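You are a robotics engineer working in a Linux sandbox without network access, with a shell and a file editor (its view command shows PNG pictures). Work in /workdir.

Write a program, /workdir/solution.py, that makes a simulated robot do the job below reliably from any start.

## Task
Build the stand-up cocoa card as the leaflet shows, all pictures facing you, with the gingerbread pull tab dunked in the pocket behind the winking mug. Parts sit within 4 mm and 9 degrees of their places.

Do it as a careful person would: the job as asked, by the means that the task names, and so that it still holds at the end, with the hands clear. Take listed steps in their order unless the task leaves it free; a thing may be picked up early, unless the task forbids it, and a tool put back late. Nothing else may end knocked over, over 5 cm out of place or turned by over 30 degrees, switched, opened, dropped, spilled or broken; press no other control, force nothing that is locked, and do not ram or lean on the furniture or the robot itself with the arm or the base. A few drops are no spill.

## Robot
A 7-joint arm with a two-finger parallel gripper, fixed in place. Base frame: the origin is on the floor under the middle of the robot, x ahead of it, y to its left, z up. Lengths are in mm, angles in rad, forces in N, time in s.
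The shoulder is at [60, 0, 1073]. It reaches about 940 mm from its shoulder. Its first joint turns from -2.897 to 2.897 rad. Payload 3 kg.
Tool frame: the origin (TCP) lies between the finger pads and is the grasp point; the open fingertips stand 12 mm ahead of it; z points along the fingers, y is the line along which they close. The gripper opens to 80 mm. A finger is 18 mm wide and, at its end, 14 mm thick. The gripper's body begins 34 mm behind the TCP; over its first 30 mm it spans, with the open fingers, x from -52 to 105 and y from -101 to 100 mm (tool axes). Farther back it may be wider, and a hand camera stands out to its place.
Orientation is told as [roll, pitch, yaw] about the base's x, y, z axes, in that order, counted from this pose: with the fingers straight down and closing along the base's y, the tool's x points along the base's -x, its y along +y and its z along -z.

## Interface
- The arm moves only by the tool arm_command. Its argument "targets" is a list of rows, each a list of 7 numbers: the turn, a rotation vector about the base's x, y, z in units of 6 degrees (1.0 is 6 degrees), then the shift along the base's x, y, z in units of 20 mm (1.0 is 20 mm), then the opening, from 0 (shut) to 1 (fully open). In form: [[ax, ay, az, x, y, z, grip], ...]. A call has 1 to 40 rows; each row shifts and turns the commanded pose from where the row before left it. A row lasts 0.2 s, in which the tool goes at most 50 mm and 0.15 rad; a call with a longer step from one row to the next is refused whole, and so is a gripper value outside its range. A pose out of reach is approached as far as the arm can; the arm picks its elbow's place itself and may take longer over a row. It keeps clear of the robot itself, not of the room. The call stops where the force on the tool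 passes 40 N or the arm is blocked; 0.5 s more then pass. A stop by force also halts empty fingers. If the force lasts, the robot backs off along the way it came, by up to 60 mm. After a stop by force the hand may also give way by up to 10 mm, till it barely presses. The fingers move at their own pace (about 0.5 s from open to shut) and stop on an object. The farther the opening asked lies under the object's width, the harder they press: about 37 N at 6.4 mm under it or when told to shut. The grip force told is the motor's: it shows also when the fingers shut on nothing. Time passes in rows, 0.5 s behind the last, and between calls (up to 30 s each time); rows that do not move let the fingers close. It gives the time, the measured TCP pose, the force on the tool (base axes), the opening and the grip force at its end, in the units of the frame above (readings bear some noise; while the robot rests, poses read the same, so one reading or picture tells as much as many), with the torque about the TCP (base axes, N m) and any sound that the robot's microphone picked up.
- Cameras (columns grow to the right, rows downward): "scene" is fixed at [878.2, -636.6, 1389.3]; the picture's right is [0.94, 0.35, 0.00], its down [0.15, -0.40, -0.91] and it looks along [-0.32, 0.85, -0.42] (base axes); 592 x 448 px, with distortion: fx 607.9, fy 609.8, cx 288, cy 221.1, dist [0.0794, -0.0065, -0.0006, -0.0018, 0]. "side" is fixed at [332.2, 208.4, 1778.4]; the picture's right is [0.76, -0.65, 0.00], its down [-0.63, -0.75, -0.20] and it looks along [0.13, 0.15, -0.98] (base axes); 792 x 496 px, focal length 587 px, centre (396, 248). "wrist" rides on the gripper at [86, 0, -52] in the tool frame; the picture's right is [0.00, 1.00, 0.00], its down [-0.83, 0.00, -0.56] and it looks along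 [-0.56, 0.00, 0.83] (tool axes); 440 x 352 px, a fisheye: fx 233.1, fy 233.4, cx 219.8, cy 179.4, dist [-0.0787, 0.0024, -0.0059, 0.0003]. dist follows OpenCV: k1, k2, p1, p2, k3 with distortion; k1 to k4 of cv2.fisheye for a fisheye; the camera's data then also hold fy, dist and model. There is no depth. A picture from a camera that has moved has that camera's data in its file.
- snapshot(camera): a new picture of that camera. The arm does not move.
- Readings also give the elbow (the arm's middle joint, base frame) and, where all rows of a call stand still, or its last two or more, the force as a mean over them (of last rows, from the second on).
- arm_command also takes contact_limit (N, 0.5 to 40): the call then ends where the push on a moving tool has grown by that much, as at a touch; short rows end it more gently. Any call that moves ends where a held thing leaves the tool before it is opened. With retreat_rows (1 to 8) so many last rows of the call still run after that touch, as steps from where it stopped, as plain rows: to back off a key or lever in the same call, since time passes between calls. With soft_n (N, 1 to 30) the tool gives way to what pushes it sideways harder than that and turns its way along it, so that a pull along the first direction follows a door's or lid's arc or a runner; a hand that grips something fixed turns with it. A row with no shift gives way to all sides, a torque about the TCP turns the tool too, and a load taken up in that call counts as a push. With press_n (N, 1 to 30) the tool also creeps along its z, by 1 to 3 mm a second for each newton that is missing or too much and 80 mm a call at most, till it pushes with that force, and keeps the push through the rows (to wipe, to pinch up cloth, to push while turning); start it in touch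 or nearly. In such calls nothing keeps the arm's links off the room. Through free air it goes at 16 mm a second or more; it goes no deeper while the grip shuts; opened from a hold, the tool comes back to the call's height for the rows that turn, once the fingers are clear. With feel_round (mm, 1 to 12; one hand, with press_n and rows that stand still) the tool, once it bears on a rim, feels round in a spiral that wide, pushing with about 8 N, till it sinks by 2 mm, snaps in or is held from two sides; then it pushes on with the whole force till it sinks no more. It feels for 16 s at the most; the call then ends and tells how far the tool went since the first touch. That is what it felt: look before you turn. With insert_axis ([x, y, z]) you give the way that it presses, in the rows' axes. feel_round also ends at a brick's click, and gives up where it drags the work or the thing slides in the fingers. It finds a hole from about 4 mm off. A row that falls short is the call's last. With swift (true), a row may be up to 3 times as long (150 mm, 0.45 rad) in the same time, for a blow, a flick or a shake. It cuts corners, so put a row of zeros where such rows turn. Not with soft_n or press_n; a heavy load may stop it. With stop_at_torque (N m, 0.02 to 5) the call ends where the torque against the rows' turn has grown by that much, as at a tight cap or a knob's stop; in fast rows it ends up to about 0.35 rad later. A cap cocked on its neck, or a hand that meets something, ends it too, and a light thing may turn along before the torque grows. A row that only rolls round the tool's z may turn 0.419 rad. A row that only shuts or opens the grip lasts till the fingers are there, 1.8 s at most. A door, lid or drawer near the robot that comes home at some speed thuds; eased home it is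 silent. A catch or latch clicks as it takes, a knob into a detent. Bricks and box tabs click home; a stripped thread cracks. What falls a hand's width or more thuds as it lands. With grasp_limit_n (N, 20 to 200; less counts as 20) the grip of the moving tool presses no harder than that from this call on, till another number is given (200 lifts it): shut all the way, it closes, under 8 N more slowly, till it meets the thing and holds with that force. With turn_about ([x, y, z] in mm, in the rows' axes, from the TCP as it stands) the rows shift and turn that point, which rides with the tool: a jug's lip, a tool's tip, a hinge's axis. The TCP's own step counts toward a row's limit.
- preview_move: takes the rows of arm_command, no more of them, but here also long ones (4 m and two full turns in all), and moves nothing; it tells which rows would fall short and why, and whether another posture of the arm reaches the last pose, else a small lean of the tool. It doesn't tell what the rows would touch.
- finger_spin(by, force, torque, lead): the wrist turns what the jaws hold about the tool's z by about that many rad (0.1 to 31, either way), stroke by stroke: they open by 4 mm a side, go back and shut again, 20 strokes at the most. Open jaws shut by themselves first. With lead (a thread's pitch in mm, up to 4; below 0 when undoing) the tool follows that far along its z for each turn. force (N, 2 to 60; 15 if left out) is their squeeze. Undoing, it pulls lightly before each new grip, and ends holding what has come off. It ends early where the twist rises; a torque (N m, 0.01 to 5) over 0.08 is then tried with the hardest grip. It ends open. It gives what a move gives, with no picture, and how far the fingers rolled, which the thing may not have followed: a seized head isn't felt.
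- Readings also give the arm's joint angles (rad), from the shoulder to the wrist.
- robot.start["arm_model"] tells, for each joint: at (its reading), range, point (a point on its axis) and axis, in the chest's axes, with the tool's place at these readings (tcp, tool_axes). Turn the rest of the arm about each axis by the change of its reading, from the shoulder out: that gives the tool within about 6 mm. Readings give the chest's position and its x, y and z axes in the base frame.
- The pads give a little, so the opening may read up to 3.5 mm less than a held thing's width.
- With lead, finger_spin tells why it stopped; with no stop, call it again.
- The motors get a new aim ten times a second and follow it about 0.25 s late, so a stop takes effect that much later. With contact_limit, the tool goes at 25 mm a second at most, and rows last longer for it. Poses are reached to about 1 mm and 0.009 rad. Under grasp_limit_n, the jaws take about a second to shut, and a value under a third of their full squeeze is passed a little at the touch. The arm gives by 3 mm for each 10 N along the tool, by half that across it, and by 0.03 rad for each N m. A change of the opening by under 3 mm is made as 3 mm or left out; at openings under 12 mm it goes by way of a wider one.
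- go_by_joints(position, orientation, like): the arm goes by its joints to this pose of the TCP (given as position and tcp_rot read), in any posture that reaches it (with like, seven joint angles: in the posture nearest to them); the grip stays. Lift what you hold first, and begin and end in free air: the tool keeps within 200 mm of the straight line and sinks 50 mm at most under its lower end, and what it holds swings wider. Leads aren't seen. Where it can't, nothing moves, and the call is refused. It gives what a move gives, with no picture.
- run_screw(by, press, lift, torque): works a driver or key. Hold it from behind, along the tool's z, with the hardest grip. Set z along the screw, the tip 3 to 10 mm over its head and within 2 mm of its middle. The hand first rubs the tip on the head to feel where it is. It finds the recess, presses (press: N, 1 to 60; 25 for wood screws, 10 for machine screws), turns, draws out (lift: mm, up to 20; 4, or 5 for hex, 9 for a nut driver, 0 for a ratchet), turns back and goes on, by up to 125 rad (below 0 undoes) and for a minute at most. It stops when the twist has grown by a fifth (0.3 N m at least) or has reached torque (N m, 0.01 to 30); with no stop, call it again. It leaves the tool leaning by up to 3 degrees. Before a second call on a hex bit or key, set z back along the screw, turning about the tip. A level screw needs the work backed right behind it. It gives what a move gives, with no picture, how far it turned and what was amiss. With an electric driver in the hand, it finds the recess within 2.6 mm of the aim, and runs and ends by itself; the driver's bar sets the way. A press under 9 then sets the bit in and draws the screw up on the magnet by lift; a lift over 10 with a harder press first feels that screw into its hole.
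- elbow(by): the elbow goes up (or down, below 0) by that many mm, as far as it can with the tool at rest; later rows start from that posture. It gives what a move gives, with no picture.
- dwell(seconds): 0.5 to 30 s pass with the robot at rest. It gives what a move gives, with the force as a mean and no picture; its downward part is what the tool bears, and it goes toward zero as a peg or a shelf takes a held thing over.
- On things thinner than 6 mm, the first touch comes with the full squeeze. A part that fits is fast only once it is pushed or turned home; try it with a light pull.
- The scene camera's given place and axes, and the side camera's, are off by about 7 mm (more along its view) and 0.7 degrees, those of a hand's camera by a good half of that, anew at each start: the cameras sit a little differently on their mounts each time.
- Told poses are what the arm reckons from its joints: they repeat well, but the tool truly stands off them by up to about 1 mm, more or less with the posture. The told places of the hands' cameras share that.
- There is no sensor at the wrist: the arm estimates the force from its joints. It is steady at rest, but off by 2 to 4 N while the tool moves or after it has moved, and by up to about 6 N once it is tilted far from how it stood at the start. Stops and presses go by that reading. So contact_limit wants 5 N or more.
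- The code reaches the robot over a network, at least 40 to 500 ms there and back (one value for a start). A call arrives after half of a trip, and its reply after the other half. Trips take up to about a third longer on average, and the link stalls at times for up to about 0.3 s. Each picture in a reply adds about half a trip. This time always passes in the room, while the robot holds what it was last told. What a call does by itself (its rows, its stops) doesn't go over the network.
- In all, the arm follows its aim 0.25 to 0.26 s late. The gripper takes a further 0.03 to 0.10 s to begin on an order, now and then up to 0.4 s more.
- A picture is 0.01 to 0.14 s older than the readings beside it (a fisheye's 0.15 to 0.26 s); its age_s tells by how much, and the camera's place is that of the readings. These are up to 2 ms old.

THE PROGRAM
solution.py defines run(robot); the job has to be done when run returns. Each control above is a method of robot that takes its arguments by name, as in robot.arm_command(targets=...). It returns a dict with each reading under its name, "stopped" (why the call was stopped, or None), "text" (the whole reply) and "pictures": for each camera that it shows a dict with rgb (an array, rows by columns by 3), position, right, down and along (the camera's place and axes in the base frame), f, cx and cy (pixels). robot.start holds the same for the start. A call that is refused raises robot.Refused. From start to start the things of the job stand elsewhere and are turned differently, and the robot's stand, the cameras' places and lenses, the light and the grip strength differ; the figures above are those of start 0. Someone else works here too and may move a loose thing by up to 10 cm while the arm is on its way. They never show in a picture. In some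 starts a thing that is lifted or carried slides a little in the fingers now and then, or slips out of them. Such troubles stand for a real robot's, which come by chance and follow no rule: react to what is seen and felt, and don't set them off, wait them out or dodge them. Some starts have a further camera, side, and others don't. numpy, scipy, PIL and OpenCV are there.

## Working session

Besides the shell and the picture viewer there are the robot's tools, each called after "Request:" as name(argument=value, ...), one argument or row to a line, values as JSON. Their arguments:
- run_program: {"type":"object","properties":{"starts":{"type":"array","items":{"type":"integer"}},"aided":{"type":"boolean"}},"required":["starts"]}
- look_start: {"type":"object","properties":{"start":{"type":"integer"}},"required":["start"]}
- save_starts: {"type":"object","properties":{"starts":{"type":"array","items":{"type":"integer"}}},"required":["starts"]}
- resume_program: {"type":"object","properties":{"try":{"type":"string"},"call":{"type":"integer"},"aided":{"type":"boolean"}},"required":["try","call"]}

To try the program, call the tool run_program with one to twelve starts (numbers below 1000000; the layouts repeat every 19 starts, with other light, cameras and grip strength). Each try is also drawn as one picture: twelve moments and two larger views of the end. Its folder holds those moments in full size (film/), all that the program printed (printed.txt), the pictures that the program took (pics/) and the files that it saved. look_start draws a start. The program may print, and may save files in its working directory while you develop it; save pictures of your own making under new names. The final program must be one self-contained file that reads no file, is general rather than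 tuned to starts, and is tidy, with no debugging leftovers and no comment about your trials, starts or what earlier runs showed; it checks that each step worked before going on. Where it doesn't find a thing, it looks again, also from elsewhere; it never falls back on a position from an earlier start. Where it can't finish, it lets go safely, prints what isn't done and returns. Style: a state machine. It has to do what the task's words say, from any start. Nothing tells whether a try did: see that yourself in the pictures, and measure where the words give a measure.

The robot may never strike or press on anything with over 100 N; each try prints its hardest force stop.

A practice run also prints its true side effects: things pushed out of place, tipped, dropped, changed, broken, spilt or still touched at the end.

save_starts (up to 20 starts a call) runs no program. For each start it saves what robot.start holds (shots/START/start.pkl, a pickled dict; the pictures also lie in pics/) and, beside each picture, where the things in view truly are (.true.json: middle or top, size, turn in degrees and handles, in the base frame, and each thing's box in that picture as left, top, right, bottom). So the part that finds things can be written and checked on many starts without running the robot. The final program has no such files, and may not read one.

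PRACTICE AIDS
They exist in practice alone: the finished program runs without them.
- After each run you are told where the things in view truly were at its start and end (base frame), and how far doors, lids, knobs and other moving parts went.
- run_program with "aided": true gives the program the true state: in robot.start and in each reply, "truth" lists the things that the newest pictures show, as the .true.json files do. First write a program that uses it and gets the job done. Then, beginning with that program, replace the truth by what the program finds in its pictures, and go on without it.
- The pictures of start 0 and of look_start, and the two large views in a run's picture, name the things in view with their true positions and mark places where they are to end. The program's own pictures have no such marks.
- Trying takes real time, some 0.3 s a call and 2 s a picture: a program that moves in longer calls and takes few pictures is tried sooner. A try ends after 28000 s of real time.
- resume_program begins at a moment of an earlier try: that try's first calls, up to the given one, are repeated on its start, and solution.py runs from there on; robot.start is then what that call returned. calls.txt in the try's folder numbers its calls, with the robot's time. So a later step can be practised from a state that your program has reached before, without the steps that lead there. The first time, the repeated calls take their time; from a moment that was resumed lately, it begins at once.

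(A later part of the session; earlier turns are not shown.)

```bash
cd /workdir && cat src/h_job.py
```

```text
# --------------------------------------------------------------------------------------------
# The job
# --------------------------------------------------------------------------------------------

class State(Enum):
    LOCATE = auto()     # find the kit
    SURVEY = auto()     # find the parts in their racks
    CHOOSE = auto()     # go on to the leaflet's next step
    SPOT = auto()       # see that the part still stands in its rack
    TAKE = auto()       # draw it out of where it stands
    DRAW_NEAR = auto()  # pull the board a little nearer, if the part is out of reach
    CARRY = auto()      # bring it over its place
    PUT = auto()        # feel it into its slot
    DUNK = auto()       # dunk the pull tab in the mug's pocket
    HANG = auto()       # hang the banner on the backdrop
    CHECK = auto()      # see whether the part sits
    SEARCH = auto()     # look for a part that has fallen or isn't where it should be
    TOPPLE = auto()     # lay it flat, if it stands so that it can't be taken
    SLIDE = auto()      # slide it till its top stands out over the table's edge
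    SCOOP = auto()      # take it there by its faces
    ROLL = auto()       # or, for the banner, tip it upright over the board's edge
    GIVE_UP = auto()    # leave the part and go on without it
    INSPECT = auto()    # look the whole card over
    LEAVE = auto()      # take the hand away
    HALT = auto()       # let go and stop, where the arm can't go on safely
    DONE = auto()


RECOVERIES = (State.TOPPLE, State.SLIDE, State.SCOOP, State.ROLL)


class Stuck(Exception):
    """The step can't be done."""


class Astray(Exception):
    """The kit isn't where it was thought to be."""


class Bumped(Astray):
    """The hand has met something on its way."""


class Slipped(Exception):
    """The part has left the fingers."""


def fits(misfit):
    return misfit is not None and np.linalg.norm(misfit) < 3


class Job:
    def __init__(self, robot):
        self.arm = Arm(robot)
        self.sight = Sight(invert(self.arm.pose) @ View(robot.start["pictures"]["wrist"]).told)
        self.overviews = []         # the views from above that the kit was found in
        self.parts = leaflet_parts()
        self.named = {part.name: part for part in self.parts}
        self.backdrop = self.named["backdrop"]
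        self.placed = []
        self.undone = {}            # why parts were given up, by their names
        self.part = self.goal = self.grip = None
        self.holding = False
        self.drift = np.zeros(6)    # how the tool truly stands off its told pose
        self.trim = np.eye(4)       # what an aim needs on top for the tool truly to get there
        self.tries = Counter()
        self.after_locating = State.SURVEY
        self.headroom = 0.0         # the least height to travel at
        self.likely = None          # the pose that a lost part is expected in
        self.shaken = False         # whether something has fallen since the last step
        self.table_edge = None      # the v of the table's front edge

    def attempt(self, what, limit):
        """Counts a try at something. Gives the number of tries before it."""
        self.tries[what] += 1
        if self.tries[what] > limit:
            raise Stuck(f"{what} didn't work in {limit} tries")
        return self.tries[what] - 1

    # ---- what is where -------------------------------------------------------------------

    @property
    def here(self):
        return invert(self.sight.kit) @ self.arm.pose @ nudge(self.drift)

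    @property
    def held(self):
        """The pose of the part in the fingers."""
        return self.here @ invert(self.grip.hold)

    @property
    def waiting(self):
        return [part for part in self.parts if part not in self.placed and part.name not in self.undone]

    @property
    def rolls(self):
        """Whether the lying part would roll over if it were slid off the board."""
        return self.part.rides and apply(self.part.pose, self.part.middle)[1] > BOARD[2]

    def standing(self, *without):
        without += (self.part,) * self.holding
        return [part for part in self.parts if part.foot is not None and part not in without]

    def room(self, *without):
        return Room(self.arm, self.sight.kit, self.standing(*without))

    def holds(self, part):
        return abs(self.arm.width - part.thickness + 0.4) < 1.3

    def home(self, height, aside=(0, 0, 0)):
        """The tool's pose with the held part so high above its goal, along its lean."""
        home = self.part.pose_at(self.goal, self.grip.put_lean)
        return shifted(home @ self.grip.hold, home[:3, 2] * height + aside)

    @property
    def left(self):
        """How far the held part still has to go down."""
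        return (self.here - self.home(0))[2, 3]

    def mouth(self):
        """How far the slot or edge that the part has to meet lies off the straight way to its goal."""
        part, host = self.part, self.named.get(self.part.host)
        leading = apply(self.home(part.sunk) @ invert(self.grip.hold), (0, 0, part.lowest))
        if host is None:
            return (self.goal - leading - (0, 0.3, 0)) * (0, 1, 0)
        if part.rides:
            return (apply(host.pose, (0, 0, host.height)) - leading) * (0, 1, 0)
        return (apply(host.pose, (0, host.faces[1], host.pocket[1][1])) - leading) * (1, 1, 0)

    # ---- moving --------------------------------------------------------------------------

    def go(self, target, opening=None, **options):
        """Goes straight to a pose. Tells whether nothing stopped the tool."""
        arrived = self.arm.move(self.sight.kit @ target @ self.trim, opening, **options)
        if self.holding and not self.holds(self.part):
            raise Slipped
        return arrived

    def shift(self, by, **options):
        aim = invert(self.sight.kit) @ self.arm.aim @ invert(self.trim)
        return self.go(shifted(aim, by), **options)

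    def travel(self, target, opening=None, passing=False):
        """Goes over everything to a pose, or in passing only above it. The opening changes on the way."""
        self.trim, self.drift = np.eye(4), np.zeros(6)
        if abs(hand_yaw(target) - hand_yaw(self.here)) > 150:
            self.travel(hand_pose(blend(self.here, target, 0.5)[:3, 3], yaw=-90), passing=True)
        start = invert(self.sight.kit) @ self.arm.aim
        cargo = (self.part, self.grip.hold) if self.holding else ()
        way = self.room().way(start, target, max(self.arm.width, opening or 0), self.headroom, *cargo)
        for waypoint, previous in zip(way[:2] if passing else way, [start] + way):
            if np.abs(waypoint - previous).max() > 0.02 or waypoint is way[1]:
                if not self.go(waypoint, None if waypoint is way[0] else opening, rest=1):
                    raise Bumped

    def align(self, target, point=(0, 0, 0)):
        """Brings a point that rides with the tool to where it is when the tool is at the target."""
        for gain in (1.0, 0.6, 0.5, 0.5):
            miss = np.abs(apply(self.here, point) - apply(target, point))
            if (miss < (0.8, 0.4, 1.2)).all():
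                break
            self.trim = blend(self.trim, invert(self.here) @ invert(self.sight.kit) @ self.arm.aim, gain)
            self.go(target, rest=1)

    def straddle(self, part, grip):
        """Lowers the open fingers round a standing part. Tells whether they met nothing."""
        stance = part.stance(grip.take_lean)
        tool = stance @ grip.hold
        hover = shifted(tool, stance[:3, 2] * (part.height - grip.hold[2, 3] + 22))
        self.travel(hover, taking_opening(part, grip.take_lean))
        self.note_lean(self.look(), part)
        self.align(hover)
        if not self.go(tool, pace=4, contact_limit=7):
            self.go(hover, pace=6)
            return False
        self.align(tool)
        return True

    def pinch(self):
        """Shuts the fingers, gently on a hollow part. Tells whether they have the part."""
        self.arm.set_grip(0, grasp_limit_n=20 if self.part.thickness > 2 else 200)
        return self.holds(self.part)

    def withdraw(self, part, grip):
        """Opens the fingers and lifts them clear of a standing part."""
        self.holding = False
        self.arm.set_grip(max(self.arm.opening, part.thickness + 9))
        self.shift((0, 0, part.height - grip.hold[2, 3] + 26), pace=8)

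    def steady(self, part, lean):
        """Brings a standing part to a lean, with the fingers loosely round it."""
        room = self.room(part)
        grip = room.plan_grip(part, part.foot)
        if grip is None or not self.straddle(part, grip):
            return
        tool = room.reachable(pose((part.stance(lean) @ grip.hold)[:3, 3], self.here[:3, :3]))
        self.go(tool, pace=3, rest=1)
        self.align(tool)
        askew = abs(np.arcsin(tool[2, 1]) + np.radians(lean))
        self.arm.set_grip(part.thickness + 1.5 + 17 * askew)
        part.lean = lean
        self.withdraw(part, grip)

    def straighten(self, part, lean, play):
        """Steadies a standing part till its top is within some mm of where it is at this lean."""
        for _ in range(3):
            if abs(np.radians(part.lean - lean)) * part.height < play:
                break
            self.steady(part, lean)
            self.look_from_above(part)

    def stroke(self, stroke):
        """Does a stroke, and gives the move that the hand made in it."""
        start, press = stroke.poses[0], stroke.press
        hover = shifted(start, max(45 - start[2, 3], 20) * UP)
        self.travel(hover, stroke.opening)
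        self.look()
        self.align(hover)
        touched = not self.go(shifted(start, -8 * press * UP), pace=2, contact_limit=5)
        begin = self.here
        for tool in stroke.poses if touched == press else []:
            if press:
                lift = min(max((begin - start)[2, 3], -1.5), (begin - tool)[2, 3])
                tool = shifted(tool, (lift - 2.7) * UP)
            if not self.go(tool, pace=2.5, spin=0.05, contact_limit=stroke.force):
                break
            if not press:
                self.align(tool)
        move = self.here @ invert(begin)
        self.shift(20 * UP, pace=5)
        return move

    def lose(self, likely):
        """Forgets where the part stands, to look for it round a likely pose."""
        self.holding, self.part.foot, self.likely, self.shaken = False, None, likely, True
        return State.SEARCH

    def let_go(self, lean):
        """Leaves the held part at its goal, at this lean."""
        part, grip = self.part, self.grip
        self.holding = False
        part.stand(self.goal, lean)
        back = (part.pose @ grip.hold - self.home(0))[1, 3]
        if abs(back) > 0.5:
            self.arm.set_grip(part.thickness + 3.5)
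            self.shift((0, back + np.sign(back), 0), pace=2, rest=1)
        self.withdraw(part, grip)

    # ---- looking -------------------------------------------------------------------------

    def look(self):
        """A view from where the tool stands, fitted to the kit."""
        blocks = [part.block(part.pose) for part in self.standing()]
        if self.holding:
            blocks.append(self.part.block(self.held))
        view = self.arm.view()
        view.screens = grown(blocks, 2)
        u, v, _ = self.here[:3, 3]
        if not self.sight.follow(view, at_base=abs(u) < 150 and v > -100):
            raise Astray
        self.drift = view.drift
        return view

    def look_from(self, tool, opening, backwards=(0, 0, 5)):
        """A view from a pose, or from as little farther back as leaves the hand room."""
        room = self.room()
        tool = room.reachable(tool)
        while room.hand_clearance(tool, opening) < 11:
            tool = room.reachable(shifted(tool, backwards))
        self.travel(tool, opening)
        return self.look()

    def look_from_front(self, u, v, z):
        return self.look_from(hand_pose((u, v - 15, z), lean=15, yaw=-90), 80, (0, -3, 5))

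    def look_from_above(self, part):
        self.note_lean(self.look_from(hand_pose(part.foot + (-15, -8, part.height + 28)), 40), part)

    def look_round(self, spot):
        """Views of a spot from four sides, from higher than the lost part could stand."""
        around = ground(np.add(spot[:2], mesh([-60, 0, 60], [-60, 0, 60]))).max()
        above = np.array([spot[0], max(spot[1], BOARD[2] - 20), around + self.part.height + 70])
        yaws = sorted((0, -60, -120, -180), reverse=bool(hand_yaw(self.here) > -90))
        return [self.look_from(hand_pose(above + 20 * turn("z", yaw)[:, 0], yaw=yaw), 80) for yaw in yaws]

    def note_lean(self, view, part):
        lean = None if part.rides or part.loose is not None else measure_lean(self.sight, view, part)
        if lean is not None:
            part.lean = lean
        if part.portrait is not None:
            learn_face(self.sight, part)
            part.portrait = None

    def misfit(self, view, part):
        """How far the part's print is off its place in a view from the front; None if not seen."""
        blocks = [other.block(other.pose) for other in self.standing(part)]
        (du, dz), score = match_face(self.sight, view, part, blocks)
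        misfit = np.array([du, 0, dz])
        return misfit if score > (0.4 if fits(misfit) else 0.55) else None

    def measure_misfit(self, part):
        """Looks how far the part is off its place: from the front, and if in doubt from elsewhere."""
        misfits = []
        for u, z in ((0, 0), (-25, 15), (25, 30)):
            view = self.look_from_front(*part.foot + (u, 0, z + part.height / 2 + 65))
            misfits.append(self.misfit(view, part))
            if fits(misfits[-1]):
                break
            self.look_from_above(self.named[part.host] if part.rides else part)
        return min((misfit for misfit in misfits if misfit is not None), key=np.linalg.norm, default=None)

    def to_brink(self):
        """For the lying part: the turn (degrees) and the shift that put its top over the table's edge.

        The wrist can lean far enough there only somewhat to the right of the robot.
        """
        part, lying = self.part, self.part.pose
        askew = np.degrees(np.arctan2(-lying[0, 2], -lying[1, 2]))
        if self.table_edge is None:
            return askew, None
        u, v, _ = apply(lying, part.middle)
        least = min(invert(self.sight.kit)[0, 3] + 130, 115)
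        overhang = min(0.68 * (part.height - part.spread(2)[:, 2].mean()), 20)
        top = apply(lying, part.handle)
        return askew, np.array([np.clip(u, least, 115 if v > -165 else 350) - u,
                                self.table_edge - overhang - top[1], 0])

    # ---- states --------------------------------------------------------------------------

    def locate(self):
        """Finds the kit roughly in wide views, then well from above."""
        sight, arm, first = self.sight, self.arm, not self.overviews
< truncated lines 333-390 >
...part.place, float)
        if self.part.host in self.undone:
            raise Stuck(f"the {self.part.host} is missing")
        return State.SPOT

    def spot(self):
        part, (u, v, z), half = self.part, self.part.foot, self.part.shoulder
        view = self.look_from_front(u, v - half / 2, 108 + half / 3)
        find_parts(self.sight, [(u - half, u + half, v, z, [view])], [part])
        return State.TAKE if part.foot is not None else self.lose(pose((u, v, z)))

    def take(self):
        part, host = self.part, self.named.get(self.part.host)
        self.attempt(f"taking the {part.name}", 10)
        grip = self.grip = self.room(part, part.rides and host).plan_grip(part, self.goal)
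        if grip is None:
            return State.DRAW_NEAR if part.loose is None else State.TOPPLE
        if not self.straddle(part, grip):
            return self.lose(part.pose)
        if not self.pinch():
            self.withdraw(part, grip)
            return self.lose(part.pose)
        gripped = part.stance(grip.take_lean)
        grip.hold = shifted(grip.hold, (invert(gripped) @ self.here - grip.hold)[:3, 3] * (1, 0, 1))
        self.holding = True
        if self.shift(gripped[:3, 2] * (part.sunk + 8), pace=2.5, contact_limit=8):
            return State.CARRY
        self.go(gripped @ grip.hold, pace=2, contact_limit=8)
        self.withdraw(part, grip)
        part.most_lean = np.clip(grip.take_lean - 1, 2, part.most_lean)
        return State.TAKE if part.loose is None else self.lose(part.pose)

    def draw_near(self):
        self.attempt("bringing the board within reach", 2)
        stroke = self.room().plan_draw(self.part)
        if stroke is None:
            raise Stuck("it is out of reach")
        self.stroke(stroke)
        self.after_locating = State.TAKE
        return State.LOCATE

    def carry(self):
        """Goes along a free lane rather than over the other parts, and to the base from its front."""
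        over = self.home(self.part.sunk + 9, self.mouth())
        u, v, z = self.here[:3, 3]
        passed = [part for part in self.standing() if 150 < part.foot[0] * np.sign(u) < abs(u) + 40]
        lane = np.clip(min([v] + [part.foot[1] - 0.6 * (part.foot[2] + part.height) for part in passed]), *LANES)
        stops = [(u, lane, self.here), (np.clip(u, -135, 135), lane, self.here), (over[0, 3], LANES[1], over)]
        if self.part is not self.backdrop:
            for u, v, tool in stops[0 if abs(u) > 135 else 2:]:
                self.travel(pose((u, v, self.here[2, 3]), tool[:3, :3]), passing=True)
        self.travel(over)
        return State.HANG if self.part.rides else State.DUNK if self.part.host else State.PUT

    def put(self):
        part, grip = self.part, self.grip
        before = self.attempt(f"putting in the {part.name}", 6)
        self.look()
        aside = self.mouth() + ((0, 0, 0), (0, 0, 0), (0, -1.5, 0), (0, 1.5, 0), (2, 0, 0), (-2, 0, 0))[before]
        over = self.home(part.sunk + 9, aside)
        self.align(over, apply(invert(grip.hold), (0, 0, part.lowest)))
        self.go(self.home(-2, aside), pace=1.5, contact_limit=5)
        touch = self.left
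        if touch > 0.4 * part.sunk:
            self.arm.feel_in(-(self.sight.kit @ self.held)[:3, 2])
        if self.left < max(0.65 * part.sunk, touch - 6):
            self.let_go(4.0 if part is self.backdrop else 0.0)
            return State.CHECK
        self.go(shifted(self.here, (0, 0, part.sunk + 9 - self.left)), pace=3, rest=1)
        # It may have slid in the fingers; a touch beside the slot tells how low it hangs.
        beside = aside - (0, 6, 0)
        self.go(self.home(part.sunk + 9, beside), rest=1)
        self.go(self.home(part.sunk - 5, beside), pace=1.5, contact_limit=5)
        grip.hold = shifted(grip.hold, (0, 0, self.left - part.sunk))
        self.go(self.home(part.sunk + 9, beside), pace=3)
        self.go(self.home(part.sunk + 9, self.mouth()), rest=1)
        return State.PUT

    def dunk(self):
        """Lowers the pull tab behind the mug, draws it against the mug's back, and lets that guide it in."""
        part = self.part
        before = self.attempt("dunking the pull tab", 6)
        self.look()
        tip = apply(invert(self.grip.hold), (0, 0, part.lowest))
        behind = self.mouth() + ((0, 2, -2)[before % 3], -1, 0)
        self.align(self.home(part.sunk + 9, behind), tip)
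        if not self.go(self.home(part.sunk + 3.5, behind), pace=1.5, contact_limit=5):
            self.shift(4 * UP, pace=2, rest=1)
        height = self.left
        against = (behind[0], self.goal[1] - 2 - apply(self.home(height), tip)[1], 0)
        self.go(self.home(height, against), pace=2, rest=1)
        if self.go(self.home(height - 8, against), pace=1.5, contact_limit=5):
            self.go(self.home(-2, (behind[0], 1, 0)), pace=1.5, contact_limit=8)
        if self.left < height - 13:
            self.let_go(0.0)
            return State.CHECK
        self.go(self.home(height + 6, against), pace=3, rest=1)
        self.go(self.home(height + 6, behind), rest=1)
        return State.DUNK

    def hang(self):
        """Hooks the banner's longer front over the backdrop, lets that lean on it, and lowers it."""
        part = self.part
        before = self.attempt("hanging the banner", 6)
        self.look()
        ahead, against = self.mouth() - (0, (1.5, 3, 4.5)[before % 3], 0), self.mouth() + (0, 4, 0)
        self.align(self.home(part.sunk + 9, ahead), apply(invert(self.grip.hold), (0, 0, 0)))
        self.go(self.home(9, ahead), pace=1.5, contact_limit=5)
        touch = self.left
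        self.go(self.home(touch + 2.5, ahead), pace=2, rest=1)
        self.go(self.home(touch + 2.5, against), pace=2, rest=1)
        self.go(self.home(-1, against), pace=1.5, contact_limit=6)
        if self.left > max(6.5, touch - 7):
            self.go(self.home(part.sunk + 9, against), pace=4, rest=1)
            self.lean_backdrop_again()
            return State.HANG
        upright = self.home(self.left + 0.5)
        self.go(upright, pace=1.5, rest=1)
        self.align(upright)
        part.stand(self.goal)
        self.backdrop.lean = 0.0
        self.withdraw(part, self.grip)
        return State.CHECK

    def lean_backdrop_again(self):
        """Draws the backdrop's top forward with the held banner, and goes back over it."""
        behind, ahead = (0, 17, 0), (0, 0, 0)
        for height, aside in ((27, behind), (14, behind), (14, ahead), (27, ahead)):
            self.go(self.home(height, aside), pace=3, contact_limit=6)
        self.backdrop.lean = 6.0
        self.go(self.home(27, self.mouth()), rest=1)

    def check(self):
        part = self.part
        self.arm.set_grip(24)
        self.note_lean(self.look(), part)
        if part.rides:
            self.look_from_above(self.backdrop)
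            self.straighten(self.backdrop, 0.0, 3)
        misfit = self.measure_misfit(part)
        if not fits(misfit):
            self.attempt(f"seating the {part.name}", 4)
            if misfit is None:
                return self.lose(part.pose)
            part.stand(part.foot + misfit, part.lean)
            return State.TAKE
        if part.host is None:
            self.straighten(part, 5.0 if part is self.backdrop else 0.0, 6)
        self.placed.append(part)
        return State.CHOOSE

    def search(self):
        """Looks round where the part was last, then all over the board, and decides how to take it."""
        part, part.foot = self.part, None
        self.attempt(f"picking up the {part.name}", 24)
        expected = apply(self.likely, part.middle)
        elsewhere = sorted(mesh([-260, -90, 90, 260], [-150, 0], [0]).reshape(-1, 3),
                           key=lambda spot: np.linalg.norm(spot - expected))
        for spot in [expected] + elsewhere:
            views = self.look_round(spot)
            where, evidence = find_loose(Scene(self.sight, views, self.standing()), part, spot, self.likely)
            if evidence > (0.2 if part.apart(where, self.likely) < 12 else 0.75):
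                break
        else:
            raise Stuck("it fell and wasn't found")
        middle = apply(where, part.middle)
        if np.linalg.norm((middle - spot)[:2]) > 50:
            return self.lose(where)
        part.lie(where)
        if part.apart(where, pose(self.goal)) < 3:
            part.stand(self.goal, part.lean)
            return State.CHECK
        if abs(part.lean) < 40:
            return State.TAKE if where[2, 2] > 0.7 else State.TOPPLE
        if self.rolls:
            return State.ROLL if self.room(part).plan_roll(part) else State.SLIDE
        over_table = [view for view in views if self.sight.camera(view)[1, 3] > APRON[2] + 10]
        self.table_edge = find_table_edge(self.sight, over_table, middle[0]) if spot[1] < -125 else None
        askew, shift = self.to_brink()
        ready = shift is not None and abs(askew) < 10 and shift[0] < 15 and -2.5 < shift[1] < 4
        return State.SCOOP if ready else State.SLIDE

    def topple(self):
        stroke = self.room(self.part).plan_topple(self.part)
        if stroke is None:
            raise Stuck("it fell where the hand has no room")
        return self.lose(self.stroke(stroke) @ self.part.pose)

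    def slide(self):
        """Draws the part out into the open, turns its top towards the table's edge, and draws it there."""
        part, room, stroke = self.part, self.room(self.part), None
        middle = apply(part.pose, part.middle)
        askew, shift = self.to_brink()
        on_table = shift is not None and middle[1] < BOARD[2]
        if self.rolls:
            askew, shift = askew - np.copysign(180, askew), None
        if shift is None or abs(askew) > 9:
            shift = np.r_[(np.clip(middle[0], -60, 60), self.table_edge + 20) if on_table else CLEARING, 0]
            shift[:2] -= middle[:2]
            if np.linalg.norm(shift) < 40 and abs(part.lean) > 70:
                stroke = room.plan_twist(part, shift, askew)
        elif shift[1] < -25:
            shift[1] += 4   # it may skid as it drops off the board
        stroke = stroke or room.plan_drag(part, shift) or room.plan_drag(part, unit(shift) * 30, step=15)
        if stroke is None:
            raise Stuck("it fell where the hand has no room")
        return self.lose(self.stroke(stroke) @ part.pose)

    def scoop(self):
        """Puts one finger under the overhanging top, lifts that till the part lies along it, and grips."""
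        part, lying, opening = self.part, self.part.pose, self.part.thickness + 28
        rotation = hand_pose((0, 0, 0), lean=60, yaw=-180)[:3, :3]
        _, across, along = rotation.T
        top, tail = apply(lying, [part.handle, (0, np.mean(part.faces), part.lowest)])
        depth = min((self.table_edge - top[1] + 2) / along[1], 19)
        under = pose(top - (part.thickness / 2 + 3) * UP + across * opening / 2 + along * (depth - FINGERTIP), rotation)
        self.travel(shifted(under, (0, -35, 60)), opening)
        self.go(shifted(under, (0, -35, 0)), pace=10)
        if not self.go(under, pace=2, contact_limit=5):
            self.shift((0, -1.5, 0))
        depth += (self.here - under)[1, 3] / along[1]
        rise = (tail - top)[2] - (part.height - part.lowest) * along[2] + 4 - across[2] * (opening - part.thickness) / 2
        self.shift(rise * UP, pace=2, contact_limit=8)
        if not self.pinch():
            self.arm.set_grip(opening)
            self.shift(-rise * UP, pace=2, contact_limit=5)
            self.shift((0, -35, 0), pace=3)
            return self.lose(lying)
        raised = Rotation.align_vectors([across], [lying[:3, 1] * np.sign(lying[2, 1])])[0].as_matrix() @ lying[:3, :3]
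        self.grip = Grip(pose(part.handle + (FINGERTIP - depth) * UP, raised.T @ rotation), 0.0, 0.0)
        self.holding = True
        self.shift(50 * UP, pace=6)
        return State.CARRY

    def roll(self):
        part, lying = self.part, self.part.pose
        for stroke in self.room(part).plan_roll(part):
            self.stroke(stroke)
        foot = (apply(lying, part.middle)[0], BOARD[2] - part.thickness / 2, BOARD[4])
        part.lie(pose(foot, turn("z", 0 if lying[2, 1] < 0 else 180)))
        return State.TAKE

    def give_up(self):
        """Sets a held part down in the clearing."""
        if self.holding:
            self.travel(pose((*CLEARING, 40)) @ self.grip.hold)
            self.shift(-45 * UP, pace=2, contact_limit=5)
            self.withdraw(self.part, self.grip)
            self.part.lie(self.held @ pose(-26 * UP))
        return State.CHOOSE

    def inspect(self):
        """Sets the backdrop upright and looks whether every part still sits."""
        self.part = None
        if self.backdrop in self.placed:
            self.look_from_above(self.backdrop)
            self.straighten(self.backdrop, 0.0, 3)
        views = [self.look_from_front(u, -10, 150) for u in (-70, 0, 70)]
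        for part in self.placed:
            view = min(views, key=lambda view: abs(self.sight.camera(view)[0, 3] - part.foot[0]))
            if not fits(self.misfit(view, part)) and not fits(self.measure_misfit(part)):
                self.undone[part.name] = "it wasn't seen to sit at its place"
        return State.LEAVE

    def leave(self):
        self.travel(hand_pose((*CLEARING, 230)), 40)
        return State.DONE

    def halt(self):
        arm = self.arm
        if self.holding:
            arm.move(shifted(arm.aim, -200 * UP), pace=5, contact_limit=5)
            arm.set_grip(self.part.thickness + 12)
        arm.move(shifted(arm.aim, max(arm.robot.start["position"][2] - arm.aim[2, 3], 0) * UP), pace=10)
        self.undone.update({part.name: "the arm couldn't go on safely" for part in self.waiting})
        return State.DONE

    def step(self, state):
        """Does what a state asks, and gives the next one."""
        try:
            return getattr(self, state.name.lower())()
        except Slipped:
            return self.lose(self.held) if self.part in self.waiting else State.CHOOSE
        except Astray as trouble:
            if isinstance(trouble, Bumped):
                self.tries["bumps"] += 1
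                self.headroom = self.here[2, 3] + 40
            if self.holding and state is not State.GIVE_UP:
                state = State.CARRY
            self.after_locating = State.SEARCH if state in RECOVERIES else state
            return State.HALT if self.tries["bumps"] > 2 else State.LOCATE
        except Stuck as reason:
            if state is State.LOCATE:
                return State.HALT
            self.undone[self.part.name] = reason
            return State.GIVE_UP

    def run(self):
        state = State.LOCATE
        while state is not State.DONE:
            state = self.step(state)
        for name, reason in self.undone.items():
            print(f"Not done: the {name} ({reason}).")


def run(robot):
    Job(robot).run()
```

```bash
cd /workdir && sed -n 330,392p src/h_job.py; cat src/e_parts.py
```

```text
    def locate(self):
        """Finds the kit roughly in wide views, then well from above."""
        sight, arm, first = self.sight, self.arm, not self.overviews
        before = self.attempt("finding the kit", 8)
        if before:
            up = shifted(arm.aim, (0, 0, max(arm.robot.start["position"][2] - arm.aim[2, 3], 0)))
            arm.move(up, pace=10)
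            arm.move(pose(arm.shoulder) @ pose(rotation=turn("z", 12 * (-1) ** before))
                     @ pose(-arm.shoulder) @ up, rest=1)
        views = [arm.view(camera) for camera in arm.robot.start["pictures"]]
        sight.kit, _ = search_board(views, [view.told for view in views], (400, 0), 900,
                                    np.arange(600, 901, 20), np.arange(-180, 180, 5), 10)
        self.trim, self.drift, views = np.eye(4), np.zeros(6), []
        for position, yaw in (((-190, -70, 230), -90), ((190, -90, 230), -90), ((-40, -70, 230), 0)):
            self.go(hand_pose(position, yaw=yaw), None if self.holding else 80 if yaw else 22, rest=1)
            views.append(arm.view())
        if first:
            sight.find_fingers(views)
        yaw = np.degrees(np.arctan2(sight.kit[1, 0], sight.kit[0, 0]))
        sight.kit, _ = search_board(views, [view.told @ nudge(sight.mount_error) for view in views],
                                    sight.kit[:2, 3], 60, sight.kit[2, 3] + np.arange(-60, 61, 5),
                                    yaw + np.arange(-6, 6.1, 1.5), 4)
        if not sight.fit_kit(views, (6, 4, 3, 2), CALIBRATING if first else FINDING_AGAIN):
            return State.LOCATE
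        self.overviews = views
        return self.after_locating

    def survey(self):
        """Finds the parts that still stand in the racks."""
        def row(rack, z, offsets, back_off=0, height=112):
            u, v = np.mean(rack[:2]) + aside, np.mean(rack[2:4])
            return rack[0], rack[1], v, z, [self.look_from_front(u + du, v - back_off, height + abs(aside))
                                            for du in offsets]

        banner = self.named["banner"]
        for aside in (0, 20, -20):
            groups = [([self.backdrop], [row(BACKDROP_RACK, BACKDROP_RACK[5], [0], 65, 150)]),
                      ([part for part in self.parts if not part.long],
                       [row(rack, rack[5], (-55, 55)) for rack in CARD_RACKS]),
                      ([banner], [row(BANNER_BLADE, BANNER_BLADE[5] - banner.sunk, [0], 20)])]
            views = [view for _, rows in groups for *_, row_views in rows for view in row_views]
            for view in views:
                view.drift = np.zeros(6)
            self.sight.fit_kit(self.overviews + views, (5, 4, 3, 2), CALIBRATING)
            for parts, rows in groups:
                find_parts(self.sight, rows, parts)
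            if all(part.foot is not None for part in self.parts):
                break
        self.undone.update({part.name: "it wasn't found" for part in self.parts if part.foot is None})
        if self.backdrop in self.waiting:
            self.steady(self.backdrop, -5.0)    # leaning back, it is out of the hand's way
        return State.CHOOSE

    def choose(self):
        if not self.waiting:
            return State.INSPECT
        if self.shaken and self.backdrop in self.waiting[1:]:
            self.look_from_above(self.backdrop)
            self.straighten(self.backdrop, -5.0, 6)
        self.part, self.shaken = self.waiting[0], False
        self.goal = np.array(self.part.place, float)
        if self.part.host in self.undone:
            raise Stuck(f"the {self.part.host} is missing")
# --------------------------------------------------------------------------------------------
# Finding and measuring the parts
# --------------------------------------------------------------------------------------------

GRAIN = 0.5     # mm per cell of a picture laid into a part's plane


def elevation(sight, view, plane, us, zs, blocks=()):
    """The view laid into the u-z plane of a pose: colours by (u, z), and which of them show."""
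    points = apply(plane, mesh(us, [0], zs)[:, 0])
    seen = sight.visible(view, points.reshape(-1, 3), blocks)
    return sight.colours(view, points), seen.reshape(points.shape[:2])


def likeness(part, picture, seen, zs):
    """For each u of a rack's elevation: how much it looks as if the part stood there, 0 to 1,
    and how sharply both ends of its shoulder show."""
    cells = np.arange(len(picture))

    def at(values, u):
        return np.interp(cells + u / GRAIN, cells, values, left=0, right=0)

    smooth = np.clip(shares(cv2.GaussianBlur(picture, None, 1 / GRAIN)), (0.15, 0.16), 0.68)
    fits = []
    for colour, u, z in part.spots:
        row = np.searchsorted(zs, z)
        fit = np.exp(-((smooth[:, row] - COLOURS[colour]) ** 2).sum(axis=1) / (2 * 0.08 ** 2))
        fits.append(at(np.where(seen[:, row], fit, 0.5), u))
    band = np.abs(zs - 10) < 7 if part.long else np.abs(zs) < 1.6
    slope = gaussian_filter1d(np.log(picture[:, band].mean(axis=1) + 20), 1 / GRAIN, axis=0, order=1)
    steps = np.linalg.norm(slope, axis=1) * seen[:, band].all(axis=1) / GRAIN
    left, right = at(steps, -part.shoulder), at(steps, part.shoulder)
    print_fit = (np.mean(fits, axis=0) + np.min(fits, axis=0)) / 2
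    return print_fit * np.tanh(np.minimum(left, right) / 0.06), left + right


def find_parts(sight, rows, parts):
    """Sets the foot of each part that is found along the rows: (u from, u to, v, z, views)."""
    stands = []
    for left, right, v, z, views in rows:
        us, zs = np.arange(left - 30, right + 30, GRAIN), np.arange(-3, 70, GRAIN)
        nearest = np.argmin([np.abs(us - sight.camera(view)[0, 3]) for view in views], axis=0)
        plane = pose((0, v + parts[0].sheet, z))
        pictures = [elevation(sight, view, plane, us, zs) for view in views]
        scores, sharpness = np.array([
            np.choose(nearest, [likeness(part, *picture, zs) for picture in pictures])
            for part in parts]).transpose(1, 0, 2)
        best = scores.max(axis=0) * (us > left) * (us < right)
        while best.max() > 0.2:
            off = np.abs(us - us[best.argmax()])
            cells = summit(sharpness, (sharpness * (off <= 3)).argmax(axis=1))
            stands.append((scores[:, off <= 3].max(axis=1), us[0] + cells * GRAIN, v, z,
                           views[nearest[best.argmax()]]))
            best[off < 18] = 0
    for part in parts:
        part.foot = part.portrait = None
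    scores = np.reshape([stand[0] for stand in stands], (-1, len(parts)))
    for stand, k in zip(*linear_sum_assignment(scores, maximize=True)):
        _, us, v, z, view = stands[stand]
        if scores[stand, k] > 0.35:
            parts[k].stand((us[k], v, z))
            parts[k].portrait = view
            learn_face(sight, parts[k])


def paleness(sight, view, points):
    """How much points look like the cut edge of card, which is white or, in shade, grey."""
    colours = sight.colours(view, points) + 10
    return np.log(colours.min(axis=-1) ** 1.3 / colours.max(axis=-1))


def measure_lean(sight, view, part):
    """The lean at which the part's cut edge lies in a view from above; None if nowhere.

    The edge is paler than what lies beyond it; on its other side a face may show, pale or not.
    """
    eye = sight.camera(view)[:3, 3]
    rim = part.rim() + (0, part.sheet, 0)
    outwards = np.cross((0, -1, 0), rim - np.roll(rim, -1, axis=0))
    towards_eye = apply(invert(part.pose), eye) - rim
    rim = rim[((outwards * towards_eye).sum(axis=1) > 0) & (rim[:, 2] > part.height / 2)]
    leans = np.arange(-9, 9.1, 0.2)
    poses = [part.pose_at(part.foot, lean) for lean in leans]
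    points = np.stack([apply(where, rim) for where in poses])
    eyes = np.array([apply(invert(where), eye) for where in poses])
    back_shows = np.clip(eyes[:, 1:2] * part.height / eyes[:, 2:] / 2, -1, 1)
    seen = sight.visible(view, points.reshape(-1, 3)).reshape(points.shape[:2])
    front, edge, back = (paleness(sight, view, points + (0, v, 0)) for v in (-2.3, 0, 2.3))
    beyond = (front * (1 + back_shows) + back * (1 - back_shows)) / 2
    ridge = ((edge - beyond) * seen).sum(axis=1) / max(seen.sum(axis=1).max(), 1)
    ridge = gaussian_filter1d(ridge, 120 / part.height)
    if ridge.max() < 0.15:
        return None
    return leans[0] + 0.2 * summit(ridge, ridge.argmax())


def face_plane(part):
    return part.pose @ pose((0, part.sheet, 0))


def face_grid(part, margin=0):
    low, high = part.bounds
    return (np.arange(low[0] - margin, high[0] + margin + GRAIN / 2, GRAIN),
            np.arange(-margin, high[1] + 2 + margin + GRAIN / 2, GRAIN))


def learn_face(sight, part):
    us, zs = face_grid(part)
    picture, seen = elevation(sight, part.portrait, face_plane(part), us, zs)
    part.face = picture, seen & (part.covers(mesh(us, zs)) | part.covers(mesh(us, zs - 1.5)))


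def match_face(sight, view, part, blocks, margin=14):
    """How far (u, z) the part's print lies off where it's thought to be, and how well it matches."""
    template, mask = part.face
    picture, seen = elevation(sight, view, face_plane(part), *face_grid(part, margin), blocks)
    edge = int(margin / GRAIN)
    mask = mask & seen[edge:edge + len(mask), edge:edge + mask.shape[1]]
    if mask.sum() * GRAIN ** 2 < 100:
        return np.zeros(2), 0.0
    picture, template = (cv2.GaussianBlur(np.sqrt(item), None, 0.6 / GRAIN) for item in (picture, template))
    scores = np.nan_to_num(cv2.matchTemplate(picture, template, cv2.TM_CCOEFF_NORMED,
                                             mask=mask.astype(np.uint8)), posinf=0, neginf=0)
    i, j = np.unravel_index(scores.argmax(), scores.shape)
    if part.long and not part.rides:
        i, j = edge, scores[edge].argmax()
        return np.array([0, summit(scores[i], j) * GRAIN - margin]), scores[i, j]
    return np.array([summit(scores[:, j], i), summit(scores[i], j)]) * GRAIN - margin, scores.max()
```

```bash
cd /workdir && cat src/a_head.py src/b_kit.py; tail -30 runs/045_start102/calls.txt | cut -c1-200; ls runs/045_start102/pics | tail -20; ls runs/045_start102/film
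```

```text
"""Builds the stand-up cocoa card as its leaflet shows.

Places are told in the kit's frame, in mm: the origin lies on the green board under the middle
of the stepped base, u runs to the right as one faces the card, v runs away, z up. Poses are
4 x 4 matrices. Where the kit stands, and where each part stands in it, is found in pictures.
"""
import itertools
from collections import Counter
from dataclasses import dataclass
from enum import Enum, auto

import cv2
import numpy as np
from scipy.ndimage import gaussian_filter, gaussian_filter1d
from scipy.optimize import linear_sum_assignment, linprog
from scipy.spatial import cKDTree
from scipy.spatial.transform import Rotation

# --------------------------------------------------------------------------------------------
# The kit's make. Blocks are (u from, u to, v from, v to, z from, z to).
# --------------------------------------------------------------------------------------------

BOARD = (-389.2, 389.2, -194.5, 114.5, -11, 0)
APRON = (-430, 430, -238, 155, -11, -11)    # the table round the board
TIERS = [(-114.5, 114.5, -51.2, -24.5, 0, 14), (-114.5, 114.5, -24.5, 2.4, 0, 28),
         (-114.5, 114.5, 2.4, 51.2, 0, 42)]
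BRACKETS = [(u - 14, u + 14, v - 14, v + 14, 0, 7) for u in (-113, 113) for v in (-49, 49)]
CARD_RACKS = [(-375, -155, -161.2, -138.8, 0, 13), (-375, -155, -81.2, -58.8, 0, 13),
              (155, 375, -96.2, -73.8, 0, 13), (155, 375, -161.2, -138.8, 0, 13)]
BACKDROP_RACK = (-375, -145, 23.8, 46.2, 0, 13)
BANNER_STAND = (200, 300, -5, 15, 0, 5.4)
BANNER_BLADE = (200, 300, 4, 6, 0, 40)
FIXTURES = np.array(TIERS + BRACKETS + CARD_RACKS + [BACKDROP_RACK, BANNER_STAND, BANNER_BLADE])
LANES = (-178, -114)        # the v of the free lanes before and between the card racks
CLEARING = (0.0, -158.0)    # the middle of the free board before the base

# The base's slots: the middle (u, v, z) and half of the length.
SLOTS = [(-72, -38, 14, 6.1), (-4, -38, 14, 6.2), (68, -38, 14, 7.2),
         (-97, -11, 28, 6.3), (-48, -11, 28, 9), (20, -11, 28, 9), (100, -11, 28, 6.3),
         (-80, 16, 42, 12), (-12, 16, 42, 12), (56, 16, 42, 12), (97, 16, 42, 6.2),
         (-70, 43, 42, 15), (70, 43, 42, 15)]

# The shares of red and of green in each printed colour.
COLOURS = {"red": (0.68, 0.16), "pink": (0.54, 0.24), "brown": (0.51, 0.31), "green": (0.38, 0.47),
           "blue": (0.15, 0.39), "pale": (0.38, 0.34), "dull": (0.44, 0.30)}


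@dataclass(eq=False)
class Part:
    """A flat part. Its own frame has its origin at the middle of the shoulder it stands on."""
    name: str
    place: tuple                # where the leaflet puts the shoulder
    outline: list               # (u, z) corners
    spots: list                 # (colour, u, z) of the print, to tell the part by
    shoulder: float             # half of the width just above the shoulder
    sunk: float = 9.5           # how deep it goes into, or over, what holds it
    pivot: float = -4.7         # the height about which it rocks there
    most_lean: float = 5.0      # the most that it may be leaned there without jamming
    host: str = None            # the part that holds it, if the base doesn't
    faces: tuple = (-1, 1)      # v of its front and back where it is gripped
    pocket: list = None         # the outline of a pocket on its back
    foot: np.ndarray = None     # where the shoulder is now
    lean: float = 0.0           # degrees, top towards the viewer
    loose: np.ndarray = None    # its pose, if it was found out of its seat
    portrait: object = None     # the view that it was found in, till its lean there is known
    face: tuple = None          # its print as that view shows it, and where it does

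    def pose_at(self, foot, lean):
        pivot = np.array([0, 0, self.pivot])
        return pose(foot + pivot, turn("x", lean)) @ pose(-pivot)

    def stance(self, lean):
        """Its pose where it stands, rocked to a lean."""
        if self.loose is None:
            return self.pose_at(self.foot, lean)
        hinge, axis = apply(self.loose, (0, 0, self.lowest)), np.cross(self.loose[:3, 1], UP)
        swing = Rotation.from_rotvec(unit(axis) * np.radians(lean - self.lean)).as_matrix()
        return pose(hinge, swing) @ pose(-hinge) @ self.loose

    def stand(self, foot, lean=0.0):
        self.foot, self.lean, self.loose = np.array(foot, float), lean, None

    def lie(self, where):
        self.foot, self.lean, self.loose = where[:3, 3], np.degrees(np.arcsin(where[2, 1])), where

    @property
    def pose(self):
        return self.stance(self.lean)

    @property
    def bounds(self):
        return np.min(self.outline, axis=0), np.max(self.outline, axis=0)

    @property
    def height(self):
        return self.bounds[1][1]

    @property
    def thickness(self):
        return self.faces[1] - self.faces[0]

    @property
    def sheet(self):
        """The v of its printed sheet."""
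        return self.faces[0] + 1

    @property
    def lowest(self):
        """The z of its lowest edge."""
        return 0.0 if self.rides else -9.5

    @property
    def long(self):
        return self.shoulder > 20

    @property
    def rides(self):
        """Whether it sits over what holds it rather than in it."""
        return self.pivot > 0

    @property
    def tab(self):
        """Half of the width of what it has below its shoulder."""
        halves = [half for *place, half in SLOTS if tuple(place) == self.place]
        return 0.0 if self.long else (halves + [self.shoulder])[0]

    @property
    def middle(self):
        low, high = self.bounds
        return np.array([(low[0] + high[0]) / 2, 0, (self.lowest + high[1]) / 2])

    @property
    def handle(self):
        """The middle of its top edge."""
        points = self.spread(2)
        return np.array([points[points[:, 2] > self.height - 12, 0].mean(), np.mean(self.faces), self.height])

    def covers(self, spots, outline=None):
        """Which of these (u, z) lie on the part, or within an outline on it."""
        low, high = self.bounds
        mask = np.zeros(np.ceil((high - low) * 2 + 3).astype(int)[::-1], np.uint8)
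        cv2.fillPoly(mask, [np.round(((outline or self.outline) - low) * 2 + 1).astype(np.int32)], 1)
        cell = np.clip(np.round((spots - low) * 2 + 1), 0, np.array(mask.shape[::-1]) - 1)
        return mask[cell[..., 1].astype(int), cell[..., 0].astype(int)] > 0

    def rim(self):
        """Points along the outline, in the part's frame."""
        corners = np.insert(np.array(self.outline, float), 1, 0, axis=1)
        return np.vstack([np.linspace(a, b, int(np.linalg.norm(b - a) / 2) + 1, endpoint=False)
                          for a, b in zip(corners, np.roll(corners, -1, axis=0))])

    def apart(self, one, other):
        """How far, at the most, a point of the part moves from one pose to the other."""
        return np.linalg.norm(apply(one, self.rim()) - apply(other, self.rim()), axis=1).max()

    def spread(self, spacing):
        """Points evenly over its sheet, with the tab, in its own frame."""
        low, high = self.bounds
        points = mesh(np.arange(low[0] + spacing / 2, high[0], spacing), [self.sheet],
                      np.arange(self.lowest + spacing / 2, high[1], spacing)).reshape(-1, 3)
        return points[np.where(points[:, 2] < 0, np.abs(points[:, 0]) < self.tab, self.covers(points[:, ::2]))]

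    def points(self):
        """Points all over the part, in its own frame."""
        points = np.vstack([self.rim(), self.spread(8) * (1, 0, 1)])
        return np.vstack([points + (0, v, 0) for v in {self.sheet, self.faces[1] - 1}])

    def block(self, where):
        """A block round the part at a pose."""
        points = apply(where, self.points())
        return grown(np.column_stack([points.min(axis=0), points.max(axis=0)]), 1)[0]


def leaflet_parts():
    """The parts, in the order of the leaflet's steps."""
    def mirrored(right):
        return right + [(-u, z) for u, z in reversed(right)]

    figure = [(9, 0), (6, 12), (10, 15), (10, 19), (6, 21), (6.5, 26)]
    cane = [(9, 0), (9, 4), (4, 5), (4, 40), (1, 46), (-5, 48), (-11, 46), (-14, 39), (-10, 33),
            (-4, 33), (-4, 5), (-9, 4), (-9, 0)]
    cane_spots = [("pale", -6, 2), ("pale", 6, 2), ("dull", 0, 20), ("pink", -7, 42)]
    mug = [(-19, 35), (-26, 31), (-26, 21), (-24, 16), (-18, 13), (-17, 4), (-14, 0), (14, 0), (19, 5)]
    return [
        Part("gingerbread man", (-72, -38, 14), mirrored(figure + [(3, 30)]),
             [("brown", -3, 9), ("brown", 3, 9), ("brown", -1, 25), ("brown", 2, 25)], 9),
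        Part("tree biscuit", (-4, -38, 14),
             [(9, 0), (9, 4), (15, 10), (6, 26), (-2, 35), (-8, 26), (-12.5, 5), (-9, 4), (-9, 0)],
             [("green", 0, 9), ("green", -1, 15), ("green", -1, 20), ("brown", 9, 10)], 9),
        Part("gingerbread girl", (68, -38, 14), mirrored(figure + [(5, 32)]),
             [("brown", -3, 9), ("brown", 3, 9), ("pink", -1, 28.5), ("pink", 4, 28)], 9.8),
        Part("snowflake cup", (-48, -11, 28),
             [(11, 0), (11, 5), (19, 9), (21, 18), (15, 34), (8, 39), (-6, 41), (-17, 40), (-22, 35),
              (-20, 12), (-11, 2), (-11, 0)],
             [("red", -15, 20), ("red", 5, 18), ("red", 2, 9), ("brown", -10, 31)], 12),
        Part("marshmallow cup", (20, -11, 28),
             [(11, 0), (11, 5), (20, 9), (22, 18), (17, 34), (9, 39), (-6, 41), (-19, 40), (-24, 35),
              (-21, 12), (-11, 2), (-11, 0)],
             [("green", -14, 17), ("green", 6, 17), ("green", -3, 7), ("red", -4, 17)], 12),
        Part("left candy cane", (-97, -11, 28), cane, cane_spots, 9),
        Part("right candy cane", (100, -11, 28), cane, cane_spots, 9),
        Part("cream topped mug", (-80, 16, 42),
             mug + [(19, 43), (4, 47), (-2, 56), (-8, 47), (-20, 41)],
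             [("green", -8, 8), ("green", 8, 12), ("red", 6, 23), ("pale", -1, 42)], 15),
        Part("dotted mug", (-12, 16, 42), mug + [(19, 42), (10, 46), (-8, 47), (-18, 43)],
             [("blue", -6, 17), ("blue", 5, 17), ("blue", 0, 7), ("brown", 0, 36)], 15),
        Part("winking mug", (56, 16, 42), mug + [(20, 43), (10, 47), (-8, 48), (-19, 44)],
             [("red", -10, 10), ("red", 10, 10), ("red", 12, 28), ("brown", 0, 39)], 15,
             most_lean=2.0, faces=(-1, 7.2), pocket=mirrored([(14, 6), (14, 38)])),
        Part("pull tab", (56, 19.5, 57.5), mirrored([(8.5, 0), (8.5, 70)]),
             [("red", 0, 7), ("red", 0, 20), ("brown", 0, 41), ("brown", 0, 49)], 8.5,
             sunk=32, host="winking mug"),
        Part("speech bubble", (97, 16, 42),
             mirrored([(9, 0), (9, 4), (3, 5), (3, 46), (12, 47), (15, 52), (15, 66), (10, 70)]),
             [("pale", 0, 14), ("pale", 0, 30), ("pale", -10, 62), ("pale", 10, 62)], 9),
        Part("backdrop", (0, 43, 42), mirrored([(114.3, 0), (114.3, 91.5)]),
             [("red", u, 12) for u in (-100, -50, 0, 50, 100)], 114.3),
        Part("banner", (-52, 43.4, 115.5), mirrored([(55, 0), (55, 20)]),
             [("dull", u, 3) for u in (-48, -24, 0, 24, 48)], 55,
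             sunk=18, pivot=12, most_lean=6.0, host="backdrop", faces=(-3.5, 3.5)),
    ]


471 669.9 s arm_command
472 671.0 s arm_command
473 671.1 s snapshot
474 674.9 s arm_command
475 675.8 s arm_command
476 675.9 s snapshot
477 677.4 s arm_command
478 677.5 s snapshot
479 678.9 s arm_command
480 679.0 s snapshot
481 681.6 s arm_command
482 683.2 s arm_command
483 683.2 s snapshot
484 687.0 s arm_command
485 688.0 s arm_command
486 688.0 s snapshot
487 689.3 s arm_command
488 692.9 s arm_command
489 693.0 s snapshot
490 696.8 s arm_command
491 697.9 s arm_command
492 698.0 s snapshot
493 699.3 s arm_command
494 702.8 s arm_command
495 702.9 s snapshot
496 706.7 s arm_command
497 707.8 s arm_command
498 707.9 s snapshot
499 709.2 s arm_command
500 711.1 s arm_command
521_wrist.json
521_wrist.png
524_wrist.json
524_wrist.png
526_wrist.json
526_wrist.png
528_wrist.json
528_wrist.png
532_wrist.json
532_wrist.png
535_wrist.json
535_wrist.png
538_wrist.json
538_wrist.png
541_wrist.json
541_wrist.png
544_wrist.json
544_wrist.png
547_wrist.json
547_wrist.png
00_0s.png
01_22s.png
02_58s.png
03_84s.png
04_127s.png
05_162s.png
06_226s.png
07_288s.png
08_400s.png
09_496s.png
10_648s.png
11_711s.png
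```

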